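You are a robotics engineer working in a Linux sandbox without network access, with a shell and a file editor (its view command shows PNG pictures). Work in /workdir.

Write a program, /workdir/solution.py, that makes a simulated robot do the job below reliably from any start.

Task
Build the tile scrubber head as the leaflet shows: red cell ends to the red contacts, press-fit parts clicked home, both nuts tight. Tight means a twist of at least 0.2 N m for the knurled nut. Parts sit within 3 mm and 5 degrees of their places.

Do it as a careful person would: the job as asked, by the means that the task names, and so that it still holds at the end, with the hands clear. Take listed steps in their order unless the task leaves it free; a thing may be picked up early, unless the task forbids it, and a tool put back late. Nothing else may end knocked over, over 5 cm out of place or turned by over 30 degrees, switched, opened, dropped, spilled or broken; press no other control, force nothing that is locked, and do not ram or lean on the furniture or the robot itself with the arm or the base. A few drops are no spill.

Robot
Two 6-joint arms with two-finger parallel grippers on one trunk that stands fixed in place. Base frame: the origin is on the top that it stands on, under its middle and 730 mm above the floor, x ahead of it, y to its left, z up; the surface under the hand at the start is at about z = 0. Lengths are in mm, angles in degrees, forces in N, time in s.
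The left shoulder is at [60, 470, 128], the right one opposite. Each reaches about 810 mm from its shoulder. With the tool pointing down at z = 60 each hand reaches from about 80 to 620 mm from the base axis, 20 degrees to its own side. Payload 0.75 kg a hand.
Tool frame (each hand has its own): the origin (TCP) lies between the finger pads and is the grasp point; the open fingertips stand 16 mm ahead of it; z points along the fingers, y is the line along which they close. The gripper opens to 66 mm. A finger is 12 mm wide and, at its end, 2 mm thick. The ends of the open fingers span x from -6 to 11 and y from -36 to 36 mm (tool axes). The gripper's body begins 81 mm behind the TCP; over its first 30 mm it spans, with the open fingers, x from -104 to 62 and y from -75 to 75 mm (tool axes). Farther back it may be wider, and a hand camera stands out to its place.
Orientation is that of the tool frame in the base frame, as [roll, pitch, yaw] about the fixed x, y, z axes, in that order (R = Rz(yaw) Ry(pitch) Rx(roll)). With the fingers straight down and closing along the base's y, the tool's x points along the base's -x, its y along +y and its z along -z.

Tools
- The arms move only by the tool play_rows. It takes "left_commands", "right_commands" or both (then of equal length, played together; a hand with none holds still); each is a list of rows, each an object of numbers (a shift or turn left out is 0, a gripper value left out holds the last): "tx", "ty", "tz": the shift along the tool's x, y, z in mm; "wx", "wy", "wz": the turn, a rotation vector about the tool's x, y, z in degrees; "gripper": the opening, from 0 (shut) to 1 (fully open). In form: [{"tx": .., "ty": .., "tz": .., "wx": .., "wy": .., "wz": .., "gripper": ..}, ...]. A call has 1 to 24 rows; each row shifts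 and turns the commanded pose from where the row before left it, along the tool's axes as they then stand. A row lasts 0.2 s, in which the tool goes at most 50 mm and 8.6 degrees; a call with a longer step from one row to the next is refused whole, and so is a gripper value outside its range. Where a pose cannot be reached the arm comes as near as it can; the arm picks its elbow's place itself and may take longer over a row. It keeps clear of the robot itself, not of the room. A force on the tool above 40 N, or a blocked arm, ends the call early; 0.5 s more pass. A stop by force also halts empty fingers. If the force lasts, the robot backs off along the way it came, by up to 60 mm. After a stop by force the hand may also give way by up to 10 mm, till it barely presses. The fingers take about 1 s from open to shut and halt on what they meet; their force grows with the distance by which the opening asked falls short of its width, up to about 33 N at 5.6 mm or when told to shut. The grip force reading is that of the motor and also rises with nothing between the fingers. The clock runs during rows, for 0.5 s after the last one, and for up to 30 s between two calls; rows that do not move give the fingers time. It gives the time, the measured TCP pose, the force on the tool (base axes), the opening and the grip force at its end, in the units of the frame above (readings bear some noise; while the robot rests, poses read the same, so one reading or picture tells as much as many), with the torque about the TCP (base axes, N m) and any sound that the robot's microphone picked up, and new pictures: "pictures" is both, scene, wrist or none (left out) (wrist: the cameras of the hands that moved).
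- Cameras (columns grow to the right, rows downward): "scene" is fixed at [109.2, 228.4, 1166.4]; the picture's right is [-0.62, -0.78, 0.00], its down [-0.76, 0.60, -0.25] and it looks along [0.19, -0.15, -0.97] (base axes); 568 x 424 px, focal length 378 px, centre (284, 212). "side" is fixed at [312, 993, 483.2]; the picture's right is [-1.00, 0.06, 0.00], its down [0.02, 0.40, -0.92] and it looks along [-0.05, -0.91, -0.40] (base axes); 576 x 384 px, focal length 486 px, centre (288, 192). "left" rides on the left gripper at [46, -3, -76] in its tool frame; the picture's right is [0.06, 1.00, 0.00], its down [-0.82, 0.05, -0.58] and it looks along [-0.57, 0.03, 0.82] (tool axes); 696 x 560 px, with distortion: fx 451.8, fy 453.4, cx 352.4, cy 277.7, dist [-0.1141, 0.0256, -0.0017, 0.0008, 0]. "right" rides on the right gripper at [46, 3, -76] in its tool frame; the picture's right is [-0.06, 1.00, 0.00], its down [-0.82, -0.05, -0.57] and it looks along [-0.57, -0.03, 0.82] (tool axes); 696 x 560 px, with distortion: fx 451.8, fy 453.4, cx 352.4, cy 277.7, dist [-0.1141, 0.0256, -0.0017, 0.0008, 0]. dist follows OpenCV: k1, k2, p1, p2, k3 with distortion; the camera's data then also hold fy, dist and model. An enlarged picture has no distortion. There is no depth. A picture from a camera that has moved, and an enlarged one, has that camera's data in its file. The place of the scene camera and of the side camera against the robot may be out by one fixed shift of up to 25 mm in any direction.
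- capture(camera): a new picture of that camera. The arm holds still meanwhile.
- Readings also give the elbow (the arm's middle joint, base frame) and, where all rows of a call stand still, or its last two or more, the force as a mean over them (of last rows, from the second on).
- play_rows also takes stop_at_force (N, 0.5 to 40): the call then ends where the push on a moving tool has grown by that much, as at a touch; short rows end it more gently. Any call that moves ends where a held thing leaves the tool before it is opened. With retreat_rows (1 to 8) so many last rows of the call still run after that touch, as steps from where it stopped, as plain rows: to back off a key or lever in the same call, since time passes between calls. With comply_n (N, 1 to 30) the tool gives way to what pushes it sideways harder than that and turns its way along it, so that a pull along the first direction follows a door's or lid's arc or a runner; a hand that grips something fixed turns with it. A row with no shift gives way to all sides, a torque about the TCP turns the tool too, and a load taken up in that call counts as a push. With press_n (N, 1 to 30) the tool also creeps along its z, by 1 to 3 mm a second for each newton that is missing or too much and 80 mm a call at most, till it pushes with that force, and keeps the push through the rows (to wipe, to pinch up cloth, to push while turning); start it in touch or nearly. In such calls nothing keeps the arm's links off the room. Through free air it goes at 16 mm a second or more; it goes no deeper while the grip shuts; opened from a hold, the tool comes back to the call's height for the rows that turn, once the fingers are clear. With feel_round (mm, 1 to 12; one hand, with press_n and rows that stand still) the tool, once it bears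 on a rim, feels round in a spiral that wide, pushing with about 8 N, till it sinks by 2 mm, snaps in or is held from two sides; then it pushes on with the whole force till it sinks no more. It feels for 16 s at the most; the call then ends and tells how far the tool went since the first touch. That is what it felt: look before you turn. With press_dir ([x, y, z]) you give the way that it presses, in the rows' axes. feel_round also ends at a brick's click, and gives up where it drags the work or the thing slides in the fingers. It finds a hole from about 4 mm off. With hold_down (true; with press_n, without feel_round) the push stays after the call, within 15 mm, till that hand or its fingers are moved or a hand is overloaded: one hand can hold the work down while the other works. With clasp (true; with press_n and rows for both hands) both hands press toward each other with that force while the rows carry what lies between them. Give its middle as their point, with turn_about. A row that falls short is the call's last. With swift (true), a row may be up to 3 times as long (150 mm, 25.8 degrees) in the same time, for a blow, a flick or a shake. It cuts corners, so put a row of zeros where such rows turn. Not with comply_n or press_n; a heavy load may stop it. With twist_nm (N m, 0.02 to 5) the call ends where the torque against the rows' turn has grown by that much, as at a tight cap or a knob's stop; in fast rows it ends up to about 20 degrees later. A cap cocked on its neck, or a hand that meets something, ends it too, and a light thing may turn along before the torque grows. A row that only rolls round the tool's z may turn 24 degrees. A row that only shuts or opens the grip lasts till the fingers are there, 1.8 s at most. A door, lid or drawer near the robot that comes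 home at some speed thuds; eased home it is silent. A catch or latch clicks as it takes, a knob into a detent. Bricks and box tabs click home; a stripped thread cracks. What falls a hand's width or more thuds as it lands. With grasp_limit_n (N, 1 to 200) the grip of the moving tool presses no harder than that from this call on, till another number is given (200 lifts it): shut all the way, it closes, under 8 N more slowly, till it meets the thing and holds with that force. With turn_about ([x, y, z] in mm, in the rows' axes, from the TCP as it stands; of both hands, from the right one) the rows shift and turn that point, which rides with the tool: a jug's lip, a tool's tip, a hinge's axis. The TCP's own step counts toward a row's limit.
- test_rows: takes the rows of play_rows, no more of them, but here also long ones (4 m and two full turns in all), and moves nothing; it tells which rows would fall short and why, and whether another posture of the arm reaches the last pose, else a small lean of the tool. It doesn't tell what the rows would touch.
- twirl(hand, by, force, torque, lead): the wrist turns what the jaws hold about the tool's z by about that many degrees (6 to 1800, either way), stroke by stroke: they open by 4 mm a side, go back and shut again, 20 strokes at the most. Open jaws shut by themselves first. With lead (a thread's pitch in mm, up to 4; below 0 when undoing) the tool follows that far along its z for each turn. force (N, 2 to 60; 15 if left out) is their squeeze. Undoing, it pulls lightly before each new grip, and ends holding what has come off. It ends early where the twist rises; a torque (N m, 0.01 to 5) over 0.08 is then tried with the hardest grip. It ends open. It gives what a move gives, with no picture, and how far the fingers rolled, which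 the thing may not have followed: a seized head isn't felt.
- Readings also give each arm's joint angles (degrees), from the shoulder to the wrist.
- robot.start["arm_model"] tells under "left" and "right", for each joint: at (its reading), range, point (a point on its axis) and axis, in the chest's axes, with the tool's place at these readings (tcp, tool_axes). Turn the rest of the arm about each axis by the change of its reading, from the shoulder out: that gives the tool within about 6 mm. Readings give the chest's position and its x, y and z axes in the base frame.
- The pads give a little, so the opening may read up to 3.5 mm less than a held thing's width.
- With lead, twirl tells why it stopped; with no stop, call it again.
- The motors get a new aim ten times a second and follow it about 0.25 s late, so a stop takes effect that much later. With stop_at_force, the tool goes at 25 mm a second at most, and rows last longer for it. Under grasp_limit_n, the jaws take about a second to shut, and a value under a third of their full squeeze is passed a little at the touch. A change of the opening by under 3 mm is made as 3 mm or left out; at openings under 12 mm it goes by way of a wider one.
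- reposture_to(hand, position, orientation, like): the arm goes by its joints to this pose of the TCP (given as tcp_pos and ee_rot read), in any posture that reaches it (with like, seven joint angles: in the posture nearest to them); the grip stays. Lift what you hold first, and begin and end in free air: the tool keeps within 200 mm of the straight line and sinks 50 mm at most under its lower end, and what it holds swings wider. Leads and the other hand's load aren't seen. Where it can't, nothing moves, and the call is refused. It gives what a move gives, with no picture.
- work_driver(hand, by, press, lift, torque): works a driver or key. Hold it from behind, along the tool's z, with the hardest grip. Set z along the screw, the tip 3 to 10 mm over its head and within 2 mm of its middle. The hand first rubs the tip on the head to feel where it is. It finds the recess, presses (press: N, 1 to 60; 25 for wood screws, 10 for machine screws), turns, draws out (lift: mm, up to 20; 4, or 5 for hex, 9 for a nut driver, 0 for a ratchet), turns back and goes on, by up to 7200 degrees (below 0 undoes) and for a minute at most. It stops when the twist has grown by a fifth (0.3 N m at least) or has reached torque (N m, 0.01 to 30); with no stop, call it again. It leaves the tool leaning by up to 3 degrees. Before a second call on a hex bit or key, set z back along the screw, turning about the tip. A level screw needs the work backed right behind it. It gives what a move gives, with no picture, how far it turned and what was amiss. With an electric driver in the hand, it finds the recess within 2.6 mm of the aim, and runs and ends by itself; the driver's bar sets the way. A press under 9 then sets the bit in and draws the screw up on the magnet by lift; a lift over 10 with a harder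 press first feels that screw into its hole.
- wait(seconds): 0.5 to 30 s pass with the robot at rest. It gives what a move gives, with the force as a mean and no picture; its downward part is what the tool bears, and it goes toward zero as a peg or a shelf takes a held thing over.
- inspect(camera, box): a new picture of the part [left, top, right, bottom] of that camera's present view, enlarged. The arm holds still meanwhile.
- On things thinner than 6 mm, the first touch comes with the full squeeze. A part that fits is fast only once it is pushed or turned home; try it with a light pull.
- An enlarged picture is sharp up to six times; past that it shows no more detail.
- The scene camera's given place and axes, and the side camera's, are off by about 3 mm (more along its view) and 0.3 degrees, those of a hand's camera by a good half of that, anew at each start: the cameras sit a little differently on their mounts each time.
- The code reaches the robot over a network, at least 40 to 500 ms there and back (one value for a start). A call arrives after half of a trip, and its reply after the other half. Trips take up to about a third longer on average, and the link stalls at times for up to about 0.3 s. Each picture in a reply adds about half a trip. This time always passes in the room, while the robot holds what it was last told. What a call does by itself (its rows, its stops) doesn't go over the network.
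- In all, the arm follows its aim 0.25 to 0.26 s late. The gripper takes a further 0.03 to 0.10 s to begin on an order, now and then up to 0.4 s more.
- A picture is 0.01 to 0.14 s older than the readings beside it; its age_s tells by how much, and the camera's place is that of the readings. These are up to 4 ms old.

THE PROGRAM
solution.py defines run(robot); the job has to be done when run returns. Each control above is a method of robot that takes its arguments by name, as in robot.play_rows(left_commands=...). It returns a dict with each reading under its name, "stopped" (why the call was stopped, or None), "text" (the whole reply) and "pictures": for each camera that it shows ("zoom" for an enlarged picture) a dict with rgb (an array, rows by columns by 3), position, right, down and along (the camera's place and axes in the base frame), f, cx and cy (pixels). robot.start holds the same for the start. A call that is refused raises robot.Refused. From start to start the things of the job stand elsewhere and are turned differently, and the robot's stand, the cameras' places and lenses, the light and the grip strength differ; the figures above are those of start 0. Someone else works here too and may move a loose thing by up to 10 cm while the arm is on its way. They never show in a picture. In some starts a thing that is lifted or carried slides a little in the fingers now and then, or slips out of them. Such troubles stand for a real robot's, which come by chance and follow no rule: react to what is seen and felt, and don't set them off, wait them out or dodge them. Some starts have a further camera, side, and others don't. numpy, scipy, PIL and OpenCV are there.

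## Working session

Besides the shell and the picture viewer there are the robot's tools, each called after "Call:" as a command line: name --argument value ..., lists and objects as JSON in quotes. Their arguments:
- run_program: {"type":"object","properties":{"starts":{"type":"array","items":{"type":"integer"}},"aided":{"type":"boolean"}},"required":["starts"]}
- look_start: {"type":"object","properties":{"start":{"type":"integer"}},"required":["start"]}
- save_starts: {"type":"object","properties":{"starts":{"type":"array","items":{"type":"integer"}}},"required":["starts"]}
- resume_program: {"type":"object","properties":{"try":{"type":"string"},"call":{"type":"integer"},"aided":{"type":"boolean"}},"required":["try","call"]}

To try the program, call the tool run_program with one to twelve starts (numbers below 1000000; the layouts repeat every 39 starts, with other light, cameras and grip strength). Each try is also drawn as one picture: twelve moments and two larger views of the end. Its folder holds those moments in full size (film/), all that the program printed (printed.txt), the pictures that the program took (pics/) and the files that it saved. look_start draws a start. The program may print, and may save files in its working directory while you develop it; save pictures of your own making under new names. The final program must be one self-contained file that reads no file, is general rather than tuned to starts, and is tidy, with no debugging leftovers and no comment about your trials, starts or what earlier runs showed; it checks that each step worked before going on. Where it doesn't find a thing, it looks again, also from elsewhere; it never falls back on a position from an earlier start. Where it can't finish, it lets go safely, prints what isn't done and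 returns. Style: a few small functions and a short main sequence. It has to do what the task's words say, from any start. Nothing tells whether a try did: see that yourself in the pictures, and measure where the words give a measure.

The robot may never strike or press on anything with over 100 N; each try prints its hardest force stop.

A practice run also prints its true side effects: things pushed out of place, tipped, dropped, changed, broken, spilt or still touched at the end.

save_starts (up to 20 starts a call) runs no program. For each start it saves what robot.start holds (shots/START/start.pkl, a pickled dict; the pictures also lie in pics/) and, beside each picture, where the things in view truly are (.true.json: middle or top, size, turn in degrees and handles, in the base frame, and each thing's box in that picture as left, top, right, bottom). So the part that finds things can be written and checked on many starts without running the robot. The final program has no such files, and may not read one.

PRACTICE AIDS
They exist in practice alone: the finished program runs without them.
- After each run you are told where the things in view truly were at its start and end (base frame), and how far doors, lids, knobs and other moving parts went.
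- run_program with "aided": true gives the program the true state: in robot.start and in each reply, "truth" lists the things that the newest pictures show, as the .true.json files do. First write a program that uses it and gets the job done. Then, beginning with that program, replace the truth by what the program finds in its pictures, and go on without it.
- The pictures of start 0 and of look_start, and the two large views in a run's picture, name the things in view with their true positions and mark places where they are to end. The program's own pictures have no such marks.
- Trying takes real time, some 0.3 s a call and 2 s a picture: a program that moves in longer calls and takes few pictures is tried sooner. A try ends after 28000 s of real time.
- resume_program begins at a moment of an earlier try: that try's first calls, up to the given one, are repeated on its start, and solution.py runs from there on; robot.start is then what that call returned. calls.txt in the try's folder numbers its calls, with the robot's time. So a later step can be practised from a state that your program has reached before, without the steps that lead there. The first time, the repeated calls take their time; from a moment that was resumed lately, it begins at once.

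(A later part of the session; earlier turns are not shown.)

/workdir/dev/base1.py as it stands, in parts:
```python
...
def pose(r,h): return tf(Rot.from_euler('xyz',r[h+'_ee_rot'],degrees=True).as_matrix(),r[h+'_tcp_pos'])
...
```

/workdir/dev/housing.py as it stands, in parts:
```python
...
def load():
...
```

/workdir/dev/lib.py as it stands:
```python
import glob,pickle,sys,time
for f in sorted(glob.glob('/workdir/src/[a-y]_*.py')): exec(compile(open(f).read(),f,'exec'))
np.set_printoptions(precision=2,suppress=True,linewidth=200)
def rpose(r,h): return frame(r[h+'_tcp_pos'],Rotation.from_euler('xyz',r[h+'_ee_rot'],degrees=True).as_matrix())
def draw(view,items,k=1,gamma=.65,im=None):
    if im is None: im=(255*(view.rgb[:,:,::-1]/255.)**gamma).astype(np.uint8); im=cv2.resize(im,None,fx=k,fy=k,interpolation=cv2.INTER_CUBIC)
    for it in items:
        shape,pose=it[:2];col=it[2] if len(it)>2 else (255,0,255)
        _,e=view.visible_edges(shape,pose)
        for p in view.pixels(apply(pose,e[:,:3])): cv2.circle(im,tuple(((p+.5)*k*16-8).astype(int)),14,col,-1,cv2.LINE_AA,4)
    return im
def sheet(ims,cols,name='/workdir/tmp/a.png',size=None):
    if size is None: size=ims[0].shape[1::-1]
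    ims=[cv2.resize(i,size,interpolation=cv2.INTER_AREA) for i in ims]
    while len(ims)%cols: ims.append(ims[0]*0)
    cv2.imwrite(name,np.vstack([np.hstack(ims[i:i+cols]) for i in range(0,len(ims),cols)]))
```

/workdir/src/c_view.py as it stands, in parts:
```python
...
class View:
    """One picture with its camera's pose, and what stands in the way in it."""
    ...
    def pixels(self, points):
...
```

Call:
run_program --starts '[0,1,2,3,4,5,6,7,8,9]' --aided true

```text
start 0: the program ran to its end; ended at 13 s after 11 calls; force stops 0; side effects: none; picture: runs/010_start0/film.png
truly, at the start (base frame, mm): sole plate middle [266.0, 377.0, 29.0], turned 83.0 degrees; idler gear middle [455.0, 340.0, 25.0], turned -90.0 degrees; drive gear middle [458.0, 180.0, 42.0], turned -90.0 degrees; driving disc middle [325.0, -210.0, 25.0], turned -90.0 degrees; brush ring middle [475.0, -210.0, 32.0], turned -90.0 degrees; idler gear middle [533.0, 254.0, 25.0], turned 176.0 degrees; drive gear middle [458.0, 263.0, 42.0], turned -90.0 degrees; driving disc middle [231.0, -373.0, 24.0], turned -7.0 degrees; brush ring middle [513.0, -366.0, 32.0], turned 145.0 degrees; motor middle [531.0, 352.0, 31.0], turned -170.0 degrees; pinion middle [507.0, 436.0, 25.0], turned -136.0 degrees; control module middle [536.0, 1.0, 30.0], turned 92.0 degrees; fuse middle [506.0, 177.0, 24.0], turned -62.0 degrees; battery cell middle [272.0, 65.0, 30.0], turned -90.0 degrees; knurled nut middle [393.0, 439.0, 24.0], turned 100.0 degrees; brush lock middle [376.0, 193.0, 25.0], turned -137.0 degrees
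truly, at the end (base frame, mm): sole plate middle [266.0, 377.0, 29.0], turned 83.0 degrees; idler gear middle [455.0, 340.0, 25.0], turned -90.0 degrees; drive gear middle [458.0, 180.0, 42.0], turned -90.0 degrees; driving disc middle [325.0, -210.0, 25.0], turned -90.0 degrees; brush ring middle [475.0, -210.0, 32.0], turned -90.0 degrees; idler gear middle [533.0, 254.0, 25.0], turned 176.0 degrees; drive gear middle [458.0, 263.0, 42.0], turned -90.0 degrees; driving disc middle [231.0, -373.0, 24.0], turned -7.0 degrees; brush ring middle [513.0, -366.0, 32.0], turned 145.0 degrees; motor middle [531.0, 352.0, 31.0], turned -170.0 degrees; pinion middle [507.0, 436.0, 25.0], turned -136.0 degrees; control module middle [536.0, 1.0, 30.0], turned 92.0 degrees; fuse middle [506.0, 177.0, 24.0], turned -62.0 degrees; battery cell middle [272.0, 65.0, 30.0], turned -90.0 degrees; knurled nut middle [393.0, 439.0, 24.0], turned 100.0 degrees; brush lock middle [376.0, 193.0, 25.0], turned -137.0 degrees
None [16.1, 201.1, 233.9] [18.0, -201.1, 234.8]
9 tiles (1426, 1608, 3) 4.45

start 1: the program ran to its end; ended at 10 s after 11 calls; force stops 0; side effects: none; picture: runs/010_start1/film.png
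truly, at the start (base frame, mm): sole plate middle [266.0, 326.0, 29.0], turned 60.0 degrees; idler gear middle [455.0, 269.0, 25.0], turned -91.0 degrees; drive gear middle [458.0, 130.0, 42.0], turned -90.0 degrees; driving disc middle [352.0, -261.0, 25.0], turned -179.0 degrees; brush ring middle [475.0, -260.0, 32.0], turned -90.0 degrees; idler gear middle [430.0, 388.0, 25.0], turned 51.0 degrees; drive gear middle [458.0, 213.0, 42.0], turned -90.0 degrees; driving disc middle [242.0, -448.0, 25.0], turned 111.0 degrees; brush ring middle [499.0, -502.0, 30.0], turned 129.0 degrees; motor middle [525.0, 290.0, 40.0], turned -90.0 degrees; pinion middle [514.0, 380.0, 25.0], turned 48.0 degrees; control module middle [525.0, -115.0, 30.0], turned -90.0 degrees; fuse middle [531.0, -27.0, 24.0], turned -163.0 degrees; battery cell middle [272.0, 15.0, 30.0], turned -90.0 degrees; knurled nut middle [182.0, 96.0, 7.0], turned -171.0 degrees; brush lock middle [532.0, 135.0, 25.0], turned -90.0 degrees
truly, at the end (base frame, mm): sole plate middle [266.0, 326.0, 29.0], turned 60.0 degrees; idler gear middle [455.0, 269.0, 25.0], turned -91.0 degrees; drive gear middle [458.0, 130.0, 42.0], turned -90.0 degrees; driving disc middle [352.0, -261.0, 25.0], turned -179.0 degrees; brush ring middle [475.0, -260.0, 32.0], turned -90.0 degrees; idler gear middle [430.0, 388.0, 25.0], turned 51.0 degrees; drive gear middle [458.0, 213.0, 42.0], turned -90.0 degrees; driving disc middle [242.0, -448.0, 25.0], turned 111.0 degrees; brush ring middle [499.0, -502.0, 30.0], turned 129.0 degrees; motor middle [525.0, 290.0, 40.0], turned -90.0 degrees; pinion middle [514.0, 380.0, 25.0], turned 48.0 degrees; control module middle [525.0, -115.0, 30.0], turned -90.0 degrees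; fuse middle [531.0, -27.0, 24.0], turned -163.0 degrees; battery cell middle [272.0, 15.0, 30.0], turned -90.0 degrees; knurled nut middle [182.0, 96.0, 7.0], turned -171.0 degrees; brush lock middle [532.0, 135.0, 25.0], turned -90.0 degrees
None [17.6, 203.1, 236.3] [19.3, -202.7, 233.8]
9 tiles (1478, 1566, 3) 4.55

start 2: the program ran to its end; ended at 11 s after 8 calls; force stops 0; side effects: none; picture: runs/010_start2/film.png
truly, at the start (base frame, mm): sole plate middle [335.0, 310.0, 29.0], turned -90.0 degrees; idler gear middle [223.0, 292.0, 17.0], turned 156.0 degrees; drive gear middle [458.0, 180.0, 42.0], turned -90.0 degrees; driving disc middle [325.0, -210.0, 25.0], turned -90.0 degrees; brush ring middle [475.0, -210.0, 32.0], turned -90.0 degrees; idler gear middle [456.0, 463.0, 19.0], turned -105.0 degrees; drive gear middle [468.0, 276.0, 42.0], turned 83.0 degrees; driving disc middle [325.0, -355.0, 25.0], turned -90.0 degrees; brush ring middle [486.0, -438.0, 32.0], turned -35.0 degrees; motor middle [514.0, 498.0, 14.0], turned 120.0 degrees; pinion middle [496.0, 387.0, 25.0], turned 20.0 degrees; control module middle [540.0, 19.0, 30.0], turned -8.0 degrees; fuse middle [321.0, 162.0, 24.0], turned -49.0 degrees; battery cell middle [272.0, 65.0, 30.0], turned -90.0 degrees; knurled nut middle [220.0, 48.0, 12.0], turned 89.0 degrees; brush lock middle [532.0, 185.0, 25.0], turned -90.0 degrees
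truly, at the end (base frame, mm): sole plate middle [335.0, 310.0, 29.0], turned -90.0 degrees; idler gear middle [223.0, 292.0, 17.0], turned 156.0 degrees; drive gear middle [458.0, 180.0, 42.0], turned -90.0 degrees; driving disc middle [325.0, -210.0, 25.0], turned -90.0 degrees; brush ring middle [475.0, -210.0, 32.0], turned -90.0 degrees; idler gear middle [456.0, 463.0, 19.0], turned -105.0 degrees; drive gear middle [468.0, 276.0, 42.0], turned 83.0 degrees; driving disc middle [325.0, -355.0, 25.0], turned -90.0 degrees; brush ring middle [486.0, -438.0, 32.0], turned -35.0 degrees; motor middle [514.0, 498.0, 14.0], turned 120.0 degrees; pinion middle [496.0, 387.0, 25.0], turned 20.0 degrees; control module middle [540.0, 19.0, 30.0], turned -8.0 degrees; fuse middle [321.0, 162.0, 24.0], turned -49.0 degrees; battery cell middle [272.0, 65.0, 30.0], turned -90.0 degrees; knurled nut middle [220.0, 48.0, 12.0], turned 89.0 degrees; brush lock middle [532.0, 185.0, 25.0], turned -90.0 degrees
None [16.6, 201.9, 233.8] [18.4, -201.8, 234.0]
6 tiles (735, 1561, 3) 3.51

start 3: the program ran to its end; ended at 11 s after 10 calls; force stops 0; side effects: none; picture: runs/010_start3/film.png
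truly, at the start (base frame, mm): sole plate middle [247.0, 332.0, 29.0], turned -100.0 degrees; idler gear middle [455.0, 340.0, 25.0], turned -90.0 degrees; drive gear middle [458.0, 180.0, 42.0], turned -90.0 degrees; driving disc middle [325.0, -210.0, 25.0], turned -90.0 degrees; brush ring middle [475.0, -210.0, 32.0], turned -90.0 degrees; idler gear middle [450.0, 447.0, 25.0], turned -136.0 degrees; drive gear middle [458.0, 263.0, 42.0], turned -90.0 degrees; driving disc middle [348.0, -357.0, 25.0], turned 0.0 degrees; brush ring middle [507.0, -349.0, 32.0], turned -113.0 degrees; motor middle [544.0, 339.0, 31.0], turned 155.0 degrees; pinion middle [547.0, 378.0, 25.0], turned 5.0 degrees; control module middle [525.0, -65.0, 30.0], turned -90.0 degrees; fuse middle [529.0, -18.0, 24.0], turned -144.0 degrees; battery cell middle [272.0, 65.0, 30.0], turned -90.0 degrees; knurled nut middle [289.0, 156.0, 24.0], turned 56.0 degrees; brush lock middle [532.0, 185.0, 25.0], turned -90.0 degrees
truly, at the end (base frame, mm): sole plate middle [247.0, 332.0, 29.0], turned -100.0 degrees; idler gear middle [455.0, 340.0, 25.0], turned -90.0 degrees; drive gear middle [458.0, 180.0, 42.0], turned -90.0 degrees; driving disc middle [325.0, -210.0, 25.0], turned -90.0 degrees; brush ring middle [475.0, -210.0, 32.0], turned -90.0 degrees; idler gear middle [450.0, 447.0, 25.0], turned -136.0 degrees; drive gear middle [458.0, 263.0, 42.0], turned -90.0 degrees; driving disc middle [348.0, -357.0, 25.0], turned 0.0 degrees; brush ring middle [507.0, -349.0, 32.0], turned -113.0 degrees; motor middle [544.0, 339.0, 31.0], turned 155.0 degrees; pinion middle [547.0, 378.0, 25.0], turned 5.0 degrees; control module middle [525.0, -65.0, 30.0], turned -90.0 degrees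; fuse middle [529.0, -18.0, 24.0], turned -144.0 degrees; battery cell middle [272.0, 65.0, 30.0], turned -90.0 degrees; knurled nut middle [289.0, 156.0, 24.0], turned 56.0 degrees; brush lock middle [532.0, 185.0, 25.0], turned -90.0 degrees
None [18.6, 201.9, 234.9] [18.7, -201.8, 234.5]
8 tiles (1073, 1654, 3) 3.75

start 4: the program ran to its end; ended at 11 s after 10 calls; force stops 0; side effects: none; picture: runs/010_start4/film.png
truly, at the start (base frame, mm): sole plate middle [259.0, 338.0, 29.0], turned -166.0 degrees; idler gear middle [455.0, 340.0, 25.0], turned -90.0 degrees; drive gear middle [458.0, 180.0, 42.0], turned -90.0 degrees; driving disc middle [325.0, -210.0, 25.0], turned -90.0 degrees; brush ring middle [475.0, -210.0, 32.0], turned -90.0 degrees; idler gear middle [450.0, 485.0, 8.0], turned 40.0 degrees; drive gear middle [458.0, 263.0, 42.0], turned -90.0 degrees; driving disc middle [277.0, -396.0, 25.0], turned -54.0 degrees; brush ring middle [458.0, -453.0, 30.0], turned 36.0 degrees; motor middle [549.0, 398.0, 31.0], turned -117.0 degrees; pinion middle [516.0, 472.0, 8.0], turned -173.0 degrees; control module middle [533.0, 8.0, 30.0], turned -113.0 degrees; fuse middle [363.0, 163.0, 24.0], turned 101.0 degrees; battery cell middle [272.0, 65.0, 30.0], turned -90.0 degrees; knurled nut middle [299.0, 169.0, 24.0], turned -89.0 degrees; brush lock middle [532.0, 185.0, 25.0], turned -90.0 degrees
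truly, at the end (base frame, mm): sole plate middle [259.0, 338.0, 29.0], turned -166.0 degrees; idler gear middle [455.0, 340.0, 25.0], turned -90.0 degrees; drive gear middle [458.0, 180.0, 42.0], turned -90.0 degrees; driving disc middle [325.0, -210.0, 25.0], turned -90.0 degrees; brush ring middle [475.0, -210.0, 32.0], turned -90.0 degrees; idler gear middle [450.0, 485.0, 8.0], turned 40.0 degrees; drive gear middle [458.0, 263.0, 42.0], turned -90.0 degrees; driving disc middle [277.0, -396.0, 25.0], turned -54.0 degrees; brush ring middle [458.0, -453.0, 30.0], turned 36.0 degrees; motor middle [549.0, 398.0, 31.0], turned -117.0 degrees; pinion middle [516.0, 472.0, 8.0], turned -173.0 degrees; control module middle [533.0, 8.0, 30.0], turned -113.0 degrees; fuse middle [363.0, 163.0, 24.0], turned 101.0 degrees; battery cell middle [272.0, 65.0, 30.0], turned -90.0 degrees; knurled nut middle [299.0, 169.0, 24.0], turned -89.0 degrees; brush lock middle [532.0, 185.0, 25.0], turned -90.0 degrees
None [18.6, 202.6, 233.9] [18.2, -201.8, 234.5]
8 tiles (1150, 1657, 3) 3.61

start 5: the program ran to its end; ended at 11 s after 8 calls; force stops 0; side effects: none; picture: runs/010_start5/film.png
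truly, at the start (base frame, mm): sole plate middle [313.0, 320.0, 29.0], turned 94.0 degrees; idler gear middle [455.0, 340.0, 25.0], turned -90.0 degrees; drive gear middle [458.0, 180.0, 42.0], turned -90.0 degrees; driving disc middle [325.0, -210.0, 25.0], turned -90.0 degrees; brush ring middle [475.0, -210.0, 32.0], turned -90.0 degrees; idler gear middle [468.0, 440.0, 25.0], turned -152.0 degrees; drive gear middle [458.0, 263.0, 42.0], turned -90.0 degrees; driving disc middle [307.0, -396.0, 25.0], turned -139.0 degrees; brush ring middle [506.0, -353.0, 32.0], turned -3.0 degrees; motor middle [557.0, 349.0, 31.0], turned 107.0 degrees; pinion middle [534.0, 406.0, 25.0], turned -36.0 degrees; control module middle [525.0, -65.0, 30.0], turned -90.0 degrees; fuse middle [538.0, -23.0, 24.0], turned 137.0 degrees; battery cell middle [272.0, 65.0, 30.0], turned -90.0 degrees; knurled nut middle [265.0, 142.0, 24.0], turned -90.0 degrees; brush lock middle [532.0, 185.0, 25.0], turned -90.0 degrees
truly, at the end (base frame, mm): sole plate middle [313.0, 320.0, 29.0], turned 94.0 degrees; idler gear middle [455.0, 340.0, 25.0], turned -90.0 degrees; drive gear middle [458.0, 180.0, 42.0], turned -90.0 degrees; driving disc middle [325.0, -210.0, 25.0], turned -90.0 degrees; brush ring middle [475.0, -210.0, 32.0], turned -90.0 degrees; idler gear middle [468.0, 440.0, 25.0], turned -152.0 degrees; drive gear middle [458.0, 263.0, 42.0], turned -90.0 degrees; driving disc middle [307.0, -396.0, 25.0], turned -139.0 degrees; brush ring middle [506.0, -353.0, 32.0], turned -3.0 degrees; motor middle [557.0, 349.0, 31.0], turned 107.0 degrees; pinion middle [534.0, 406.0, 25.0], turned -36.0 degrees; control module middle [525.0, -65.0, 30.0], turned -90.0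 degrees; fuse middle [538.0, -23.0, 24.0], turned 137.0 degrees; battery cell middle [272.0, 65.0, 30.0], turned -90.0 degrees; knurled nut middle [265.0, 142.0, 24.0], turned -90.0 degrees; brush lock middle [532.0, 185.0, 25.0], turned -90.0 degrees
None [17.3, 202.9, 235.6] [18.4, -201.5, 234.4]
6 tiles (784, 1518, 3) 2.92

start 6: the program ran to its end; ended at 14 s after 8 calls; force stops 0; side effects: none; picture: runs/010_start6/film.png
truly, at the start (base frame, mm): sole plate middle [245.0, 327.0, 29.0], turned 89.0 degrees; idler gear middle [532.0, 465.0, 18.0], turned -114.0 degrees; drive gear middle [458.0, 180.0, 42.0], turned -90.0 degrees; driving disc middle [325.0, -210.0, 25.0], turned -90.0 degrees; brush ring middle [475.0, -210.0, 32.0], turned -90.0 degrees; idler gear middle [474.0, 414.0, 25.0], turned 25.0 degrees; drive gear middle [473.0, 338.0, 42.0], turned -78.0 degrees; driving disc middle [240.0, -391.0, 25.0], turned 47.0 degrees; brush ring middle [528.0, -365.0, 32.0], turned 62.0 degrees; motor middle [389.0, 571.0, 14.0], turned 104.0 degrees; pinion middle [453.0, 271.0, 25.0], turned 139.0 degrees; control module middle [525.0, -65.0, 30.0], turned -90.0 degrees; fuse middle [538.0, -1.0, 24.0], turned 85.0 degrees; battery cell middle [272.0, 65.0, 30.0], turned -90.0 degrees; knurled nut middle [287.0, 161.0, 24.0], turned 99.0 degrees; brush lock middle [532.0, 185.0, 25.0], turned -90.0 degrees
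truly, at the end (base frame, mm): sole plate middle [245.0, 327.0, 29.0], turned 89.0 degrees; idler gear middle [532.0, 465.0, 18.0], turned -114.0 degrees; drive gear middle [458.0, 180.0, 42.0], turned -90.0 degrees; driving disc middle [325.0, -210.0, 25.0], turned -90.0 degrees; brush ring middle [475.0, -210.0, 32.0], turned -90.0 degrees; idler gear middle [474.0, 414.0, 25.0], turned 25.0 degrees; drive gear middle [473.0, 338.0, 42.0], turned -78.0 degrees; driving disc middle [240.0, -391.0, 25.0], turned 47.0 degrees; brush ring middle [528.0, -365.0, 32.0], turned 62.0 degrees; motor middle [389.0, 571.0, 14.0], turned 104.0 degrees; pinion middle [453.0, 271.0, 25.0], turned 139.0 degrees; control module middle [525.0, -65.0, 30.0], turned -90.0 degrees; fuse middle [538.0, -1.0, 24.0], turned 85.0 degrees; battery cell middle [272.0, 65.0, 30.0], turned -90.0 degrees; knurled nut middle [287.0, 161.0, 24.0], turned 99.0 degrees; brush lock middle [532.0, 185.0, 25.0], turned -90.0 degrees
None [17.8, 201.4, 235.1] [18.8, -200.8, 234.9]
6 tiles (683, 1578, 3) 3.39

start 7: the program ran to its end; ended at 18 s after 12 calls; force stops 0; side effects: none; picture: runs/010_start7/film.png
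truly, at the start (base frame, mm): sole plate middle [253.0, 317.0, 29.0], turned -164.0 degrees; idler gear middle [315.0, 138.0, 25.0], turned 15.0 degrees; drive gear middle [455.0, 145.0, 42.0], turned 72.0 degrees; driving disc middle [325.0, -260.0, 25.0], turned -90.0 degrees; brush ring middle [475.0, -260.0, 32.0], turned -90.0 degrees; idler gear middle [455.0, 358.0, 25.0], turned -90.0 degrees; drive gear middle [543.0, 425.0, 34.0], turned -171.0 degrees; driving disc middle [261.0, -440.0, 25.0], turned -22.0 degrees; brush ring middle [530.0, -413.0, 32.0], turned 77.0 degrees; motor middle [499.0, 281.0, 31.0], turned -126.0 degrees; pinion middle [413.0, 376.0, 25.0], turned -13.0 degrees; control module middle [535.0, -96.0, 30.0], turned -173.0 degrees; fuse middle [525.0, 25.0, 30.0], turned -90.0 degrees; battery cell middle [272.0, 15.0, 30.0], turned -90.0 degrees; knurled nut middle [222.0, 137.0, 13.0], turned -90.0 degrees; brush lock middle [532.0, 135.0, 25.0], turned -90.0 degrees
truly, at the end (base frame, mm): sole plate middle [253.0, 317.0, 29.0], turned -164.0 degrees; idler gear middle [315.0, 138.0, 25.0], turned 15.0 degrees; drive gear middle [455.0, 145.0, 42.0], turned 72.0 degrees; driving disc middle [325.0, -260.0, 25.0], turned -90.0 degrees; brush ring middle [475.0, -260.0, 32.0], turned -90.0 degrees; idler gear middle [455.0, 358.0, 25.0], turned -90.0 degrees; drive gear middle [543.0, 425.0, 34.0], turned -171.0 degrees; driving disc middle [261.0, -440.0, 25.0], turned -22.0 degrees; brush ring middle [530.0, -413.0, 32.0], turned 77.0 degrees; motor middle [499.0, 281.0, 31.0], turned -126.0 degrees; pinion middle [413.0, 376.0, 25.0], turned -13.0 degrees; control module middle [535.0, -96.0, 30.0], turned -173.0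 degrees; fuse middle [525.0, 25.0, 30.0], turned -90.0 degrees; battery cell middle [272.0, 15.0, 30.0], turned -90.0 degrees; knurled nut middle [222.0, 137.0, 13.0], turned -90.0 degrees; brush lock middle [532.0, 135.0, 25.0], turned -90.0 degrees
None [17.3, 202.2, 235.0] [18.2, -201.9, 233.0]
10 tiles (1404, 1512, 3) 3.51

start 8: the program ran to its end; ended at 12 s after 11 calls; force stops 0; side effects: none; picture: runs/010_start8/film.png
truly, at the start (base frame, mm): sole plate middle [269.0, 325.0, 29.0], turned 54.0 degrees; idler gear middle [481.0, 333.0, 25.0], turned 37.0 degrees; drive gear middle [458.0, 180.0, 42.0], turned -90.0 degrees; driving disc middle [325.0, -210.0, 25.0], turned -90.0 degrees; brush ring middle [475.0, -210.0, 32.0], turned -90.0 degrees; idler gear middle [514.0, 443.0, 25.0], turned 161.0 degrees; drive gear middle [458.0, 263.0, 42.0], turned -90.0 degrees; driving disc middle [226.0, -377.0, 23.0], turned -74.0 degrees; brush ring middle [429.0, -455.0, 29.0], turned -84.0 degrees; motor middle [543.0, 355.0, 31.0], turned -152.0 degrees; pinion middle [453.0, 402.0, 25.0], turned -33.0 degrees; control module middle [540.0, -88.0, 30.0], turned -49.0 degrees; fuse middle [525.0, 75.0, 30.0], turned -90.0 degrees; battery cell middle [272.0, 65.0, 30.0], turned -90.0 degrees; knurled nut middle [255.0, 144.0, 24.0], turned -104.0 degrees; brush lock middle [532.0, 185.0, 25.0], turned -90.0 degrees
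truly, at the end (base frame, mm): sole plate middle [269.0, 325.0, 29.0], turned 54.0 degrees; idler gear middle [481.0, 333.0, 25.0], turned 37.0 degrees; drive gear middle [458.0, 180.0, 42.0], turned -90.0 degrees; driving disc middle [325.0, -210.0, 25.0], turned -90.0 degrees; brush ring middle [475.0, -210.0, 32.0], turned -90.0 degrees; idler gear middle [514.0, 443.0, 25.0], turned 161.0 degrees; drive gear middle [458.0, 263.0, 42.0], turned -90.0 degrees; driving disc middle [226.0, -377.0, 23.0], turned -74.0 degrees; brush ring middle [429.0, -455.0, 29.0], turned -84.0 degrees; motor middle [543.0, 355.0, 31.0], turned -152.0 degrees; pinion middle [453.0, 402.0, 25.0], turned -33.0 degrees; control module middle [540.0, -88.0, 30.0], turned -49.0 degrees; fuse middle [525.0, 75.0, 30.0], turned -90.0 degrees; battery cell middle [272.0, 65.0, 30.0], turned -90.0 degrees; knurled nut middle [255.0, 144.0, 24.0], turned -104.0 degrees; brush lock middle [532.0, 185.0, 25.0], turned -90.0 degrees
None [17.6, 202.9, 233.2] [18.7, -201.4, 232.1]
9 tiles (1461, 1554, 3) 3.92

start 9: the program ran to its end; ended at 13 s after 10 calls; force stops 0; side effects: none; picture: runs/010_start9/film.png
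truly, at the start (base frame, mm): sole plate middle [323.0, 346.0, 29.0], turned -99.0 degrees; idler gear middle [455.0, 340.0, 25.0], turned -90.0 degrees; drive gear middle [458.0, 180.0, 42.0], turned -90.0 degrees; driving disc middle [325.0, -210.0, 25.0], turned -90.0 degrees; brush ring middle [475.0, -210.0, 32.0], turned -90.0 degrees; idler gear middle [470.0, 435.0, 25.0], turned 156.0 degrees; drive gear middle [458.0, 263.0, 42.0], turned -90.0 degrees; driving disc middle [264.0, -376.0, 25.0], turned -16.0 degrees; brush ring middle [481.0, -443.0, 32.0], turned 61.0 degrees; motor middle [543.0, 365.0, 31.0], turned -7.0 degrees; pinion middle [474.0, 387.0, 25.0], turned -15.0 degrees; control module middle [538.0, 15.0, 30.0], turned -39.0 degrees; fuse middle [525.0, 75.0, 30.0], turned -90.0 degrees; battery cell middle [272.0, 65.0, 30.0], turned -90.0 degrees; knurled nut middle [265.0, 142.0, 24.0], turned -90.0 degrees; brush lock middle [532.0, 185.0, 25.0], turned -90.0 degrees
truly, at the end (base frame, mm): sole plate middle [323.0, 346.0, 29.0], turned -99.0 degrees; idler gear middle [455.0, 340.0, 25.0], turned -90.0 degrees; drive gear middle [458.0, 180.0, 42.0], turned -90.0 degrees; driving disc middle [325.0, -210.0, 25.0], turned -90.0 degrees; brush ring middle [475.0, -210.0, 32.0], turned -90.0 degrees; idler gear middle [470.0, 435.0, 25.0], turned 156.0 degrees; drive gear middle [458.0, 263.0, 42.0], turned -90.0 degrees; driving disc middle [264.0, -376.0, 25.0], turned -16.0 degrees; brush ring middle [481.0, -443.0, 32.0], turned 61.0 degrees; motor middle [543.0, 365.0, 31.0], turned -7.0 degrees; pinion middle [474.0, 387.0, 25.0], turned -15.0 degrees; control module middle [538.0, 15.0, 30.0], turned -39.0 degrees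; fuse middle [525.0, 75.0, 30.0], turned -90.0 degrees; battery cell middle [272.0, 65.0, 30.0], turned -90.0 degrees; knurled nut middle [265.0, 142.0, 24.0], turned -90.0 degrees; brush lock middle [532.0, 185.0, 25.0], turned -90.0 degrees
None [17.0, 202.4, 235.2] [18.0, -201.6, 234.3]
8 tiles (965, 1575, 3) 2.83
```

```bash
cd /workdir; cat > tmp/zs.py <<'E'
exec(open('/workdir/dev/lib.py').read())
ims=[]
for s in range(10):
    L=pickle.load(open(f'/workdir/runs/010_start{s}/log.pkl','rb'))
    v=View(L['mosaic'])
    X,Y=np.meshgrid(np.arange(620,100,-1/.7),np.arange(600,-620,-1/.7),indexing='ij')
    px=v.pixels(np.stack([X,Y,X*0+17],-1)).astype(np.float32)
    im=cv2.remap(cv2.GaussianBlur(v.rgb,(0,0),.8),px,None,cv2.INTER_LINEAR)[:,:,::-1]
    ims.append((255*(im/255.)**.75).astype(np.uint8));print(s,v.pose[:3,3])
sheet(ims,2)
E
python3 tmp/zs.py
```

```text
0 [ 109.2  228.4 1166.4]
1 [  76.9  278.9 1140.1]
2 [ 227.6  -45.6 1205.2]
3 [  79.3  157.  1142.8]
4 [  90.2 -106.6 1183.3]
5 [ 135.6   52.3 1122. ]
6 [  77.8   86.1 1206.3]
7 [  95.1 -286.4 1129.4]
8 [ -52.2  390.8 1419.9]
9 [  47.2  179.8 1139.6]
```

View /workdir/tmp/a.png

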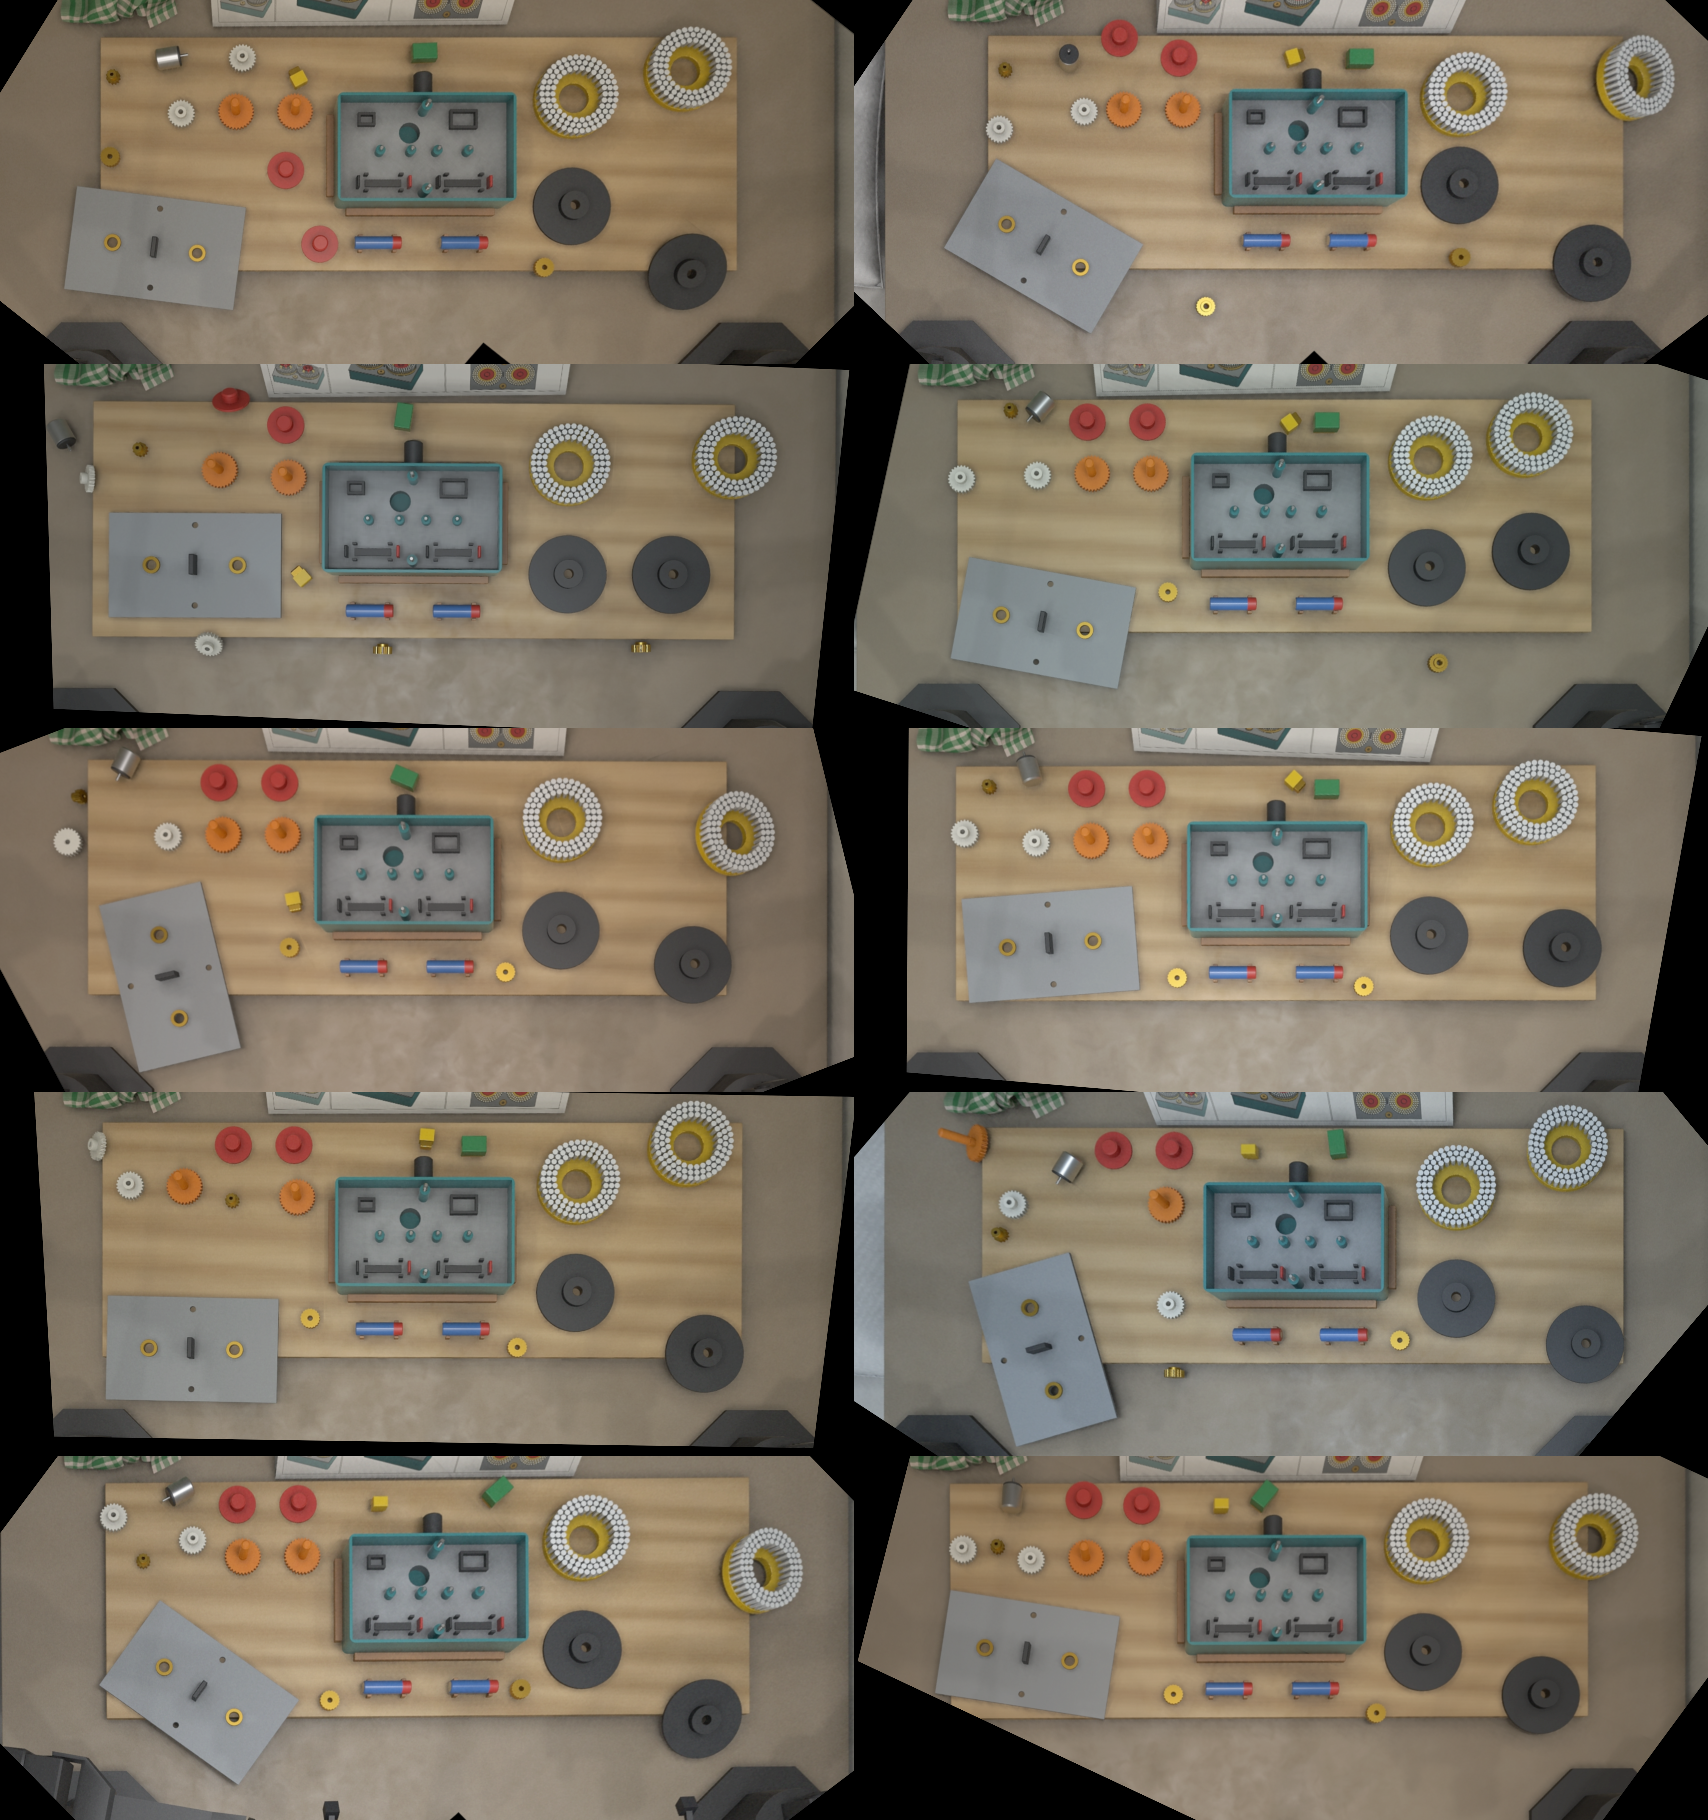

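```bash
cd /workdir; cat > tmp/zs.py <<'E'
exec(open('/workdir/dev/lib.py').read())
L=pickle.load(open(f'/workdir/runs/006_start0/log.pkl','rb'))
ims=[x[2]['pictures']['right']['rgb'][:,:,::-1] for x in L if x[0]=='right' and x[2]['pictures']]
ims=ims[4:8]
for s,c in ((1,[499,-502,30]),(8,[429,-455,29])):
    v=View(pickle.load(open(f'/workdir/runs/010_start{s}/log.pkl','rb'))['mosaic']);u,w=v.pixels(np.array(c,float)).astype(int)
    ims.append(cv2.resize(v.rgb[max(w-110,0):w+110,max(0,u-137):u+137,::-1],(696,560),interpolation=cv2.INTER_CUBIC))
sheet([(255*(i/255.)**.7).astype(np.uint8) for i in ims],3,size=(580,467))
E
python3 tmp/zs.py
```

```text
(no output)
```

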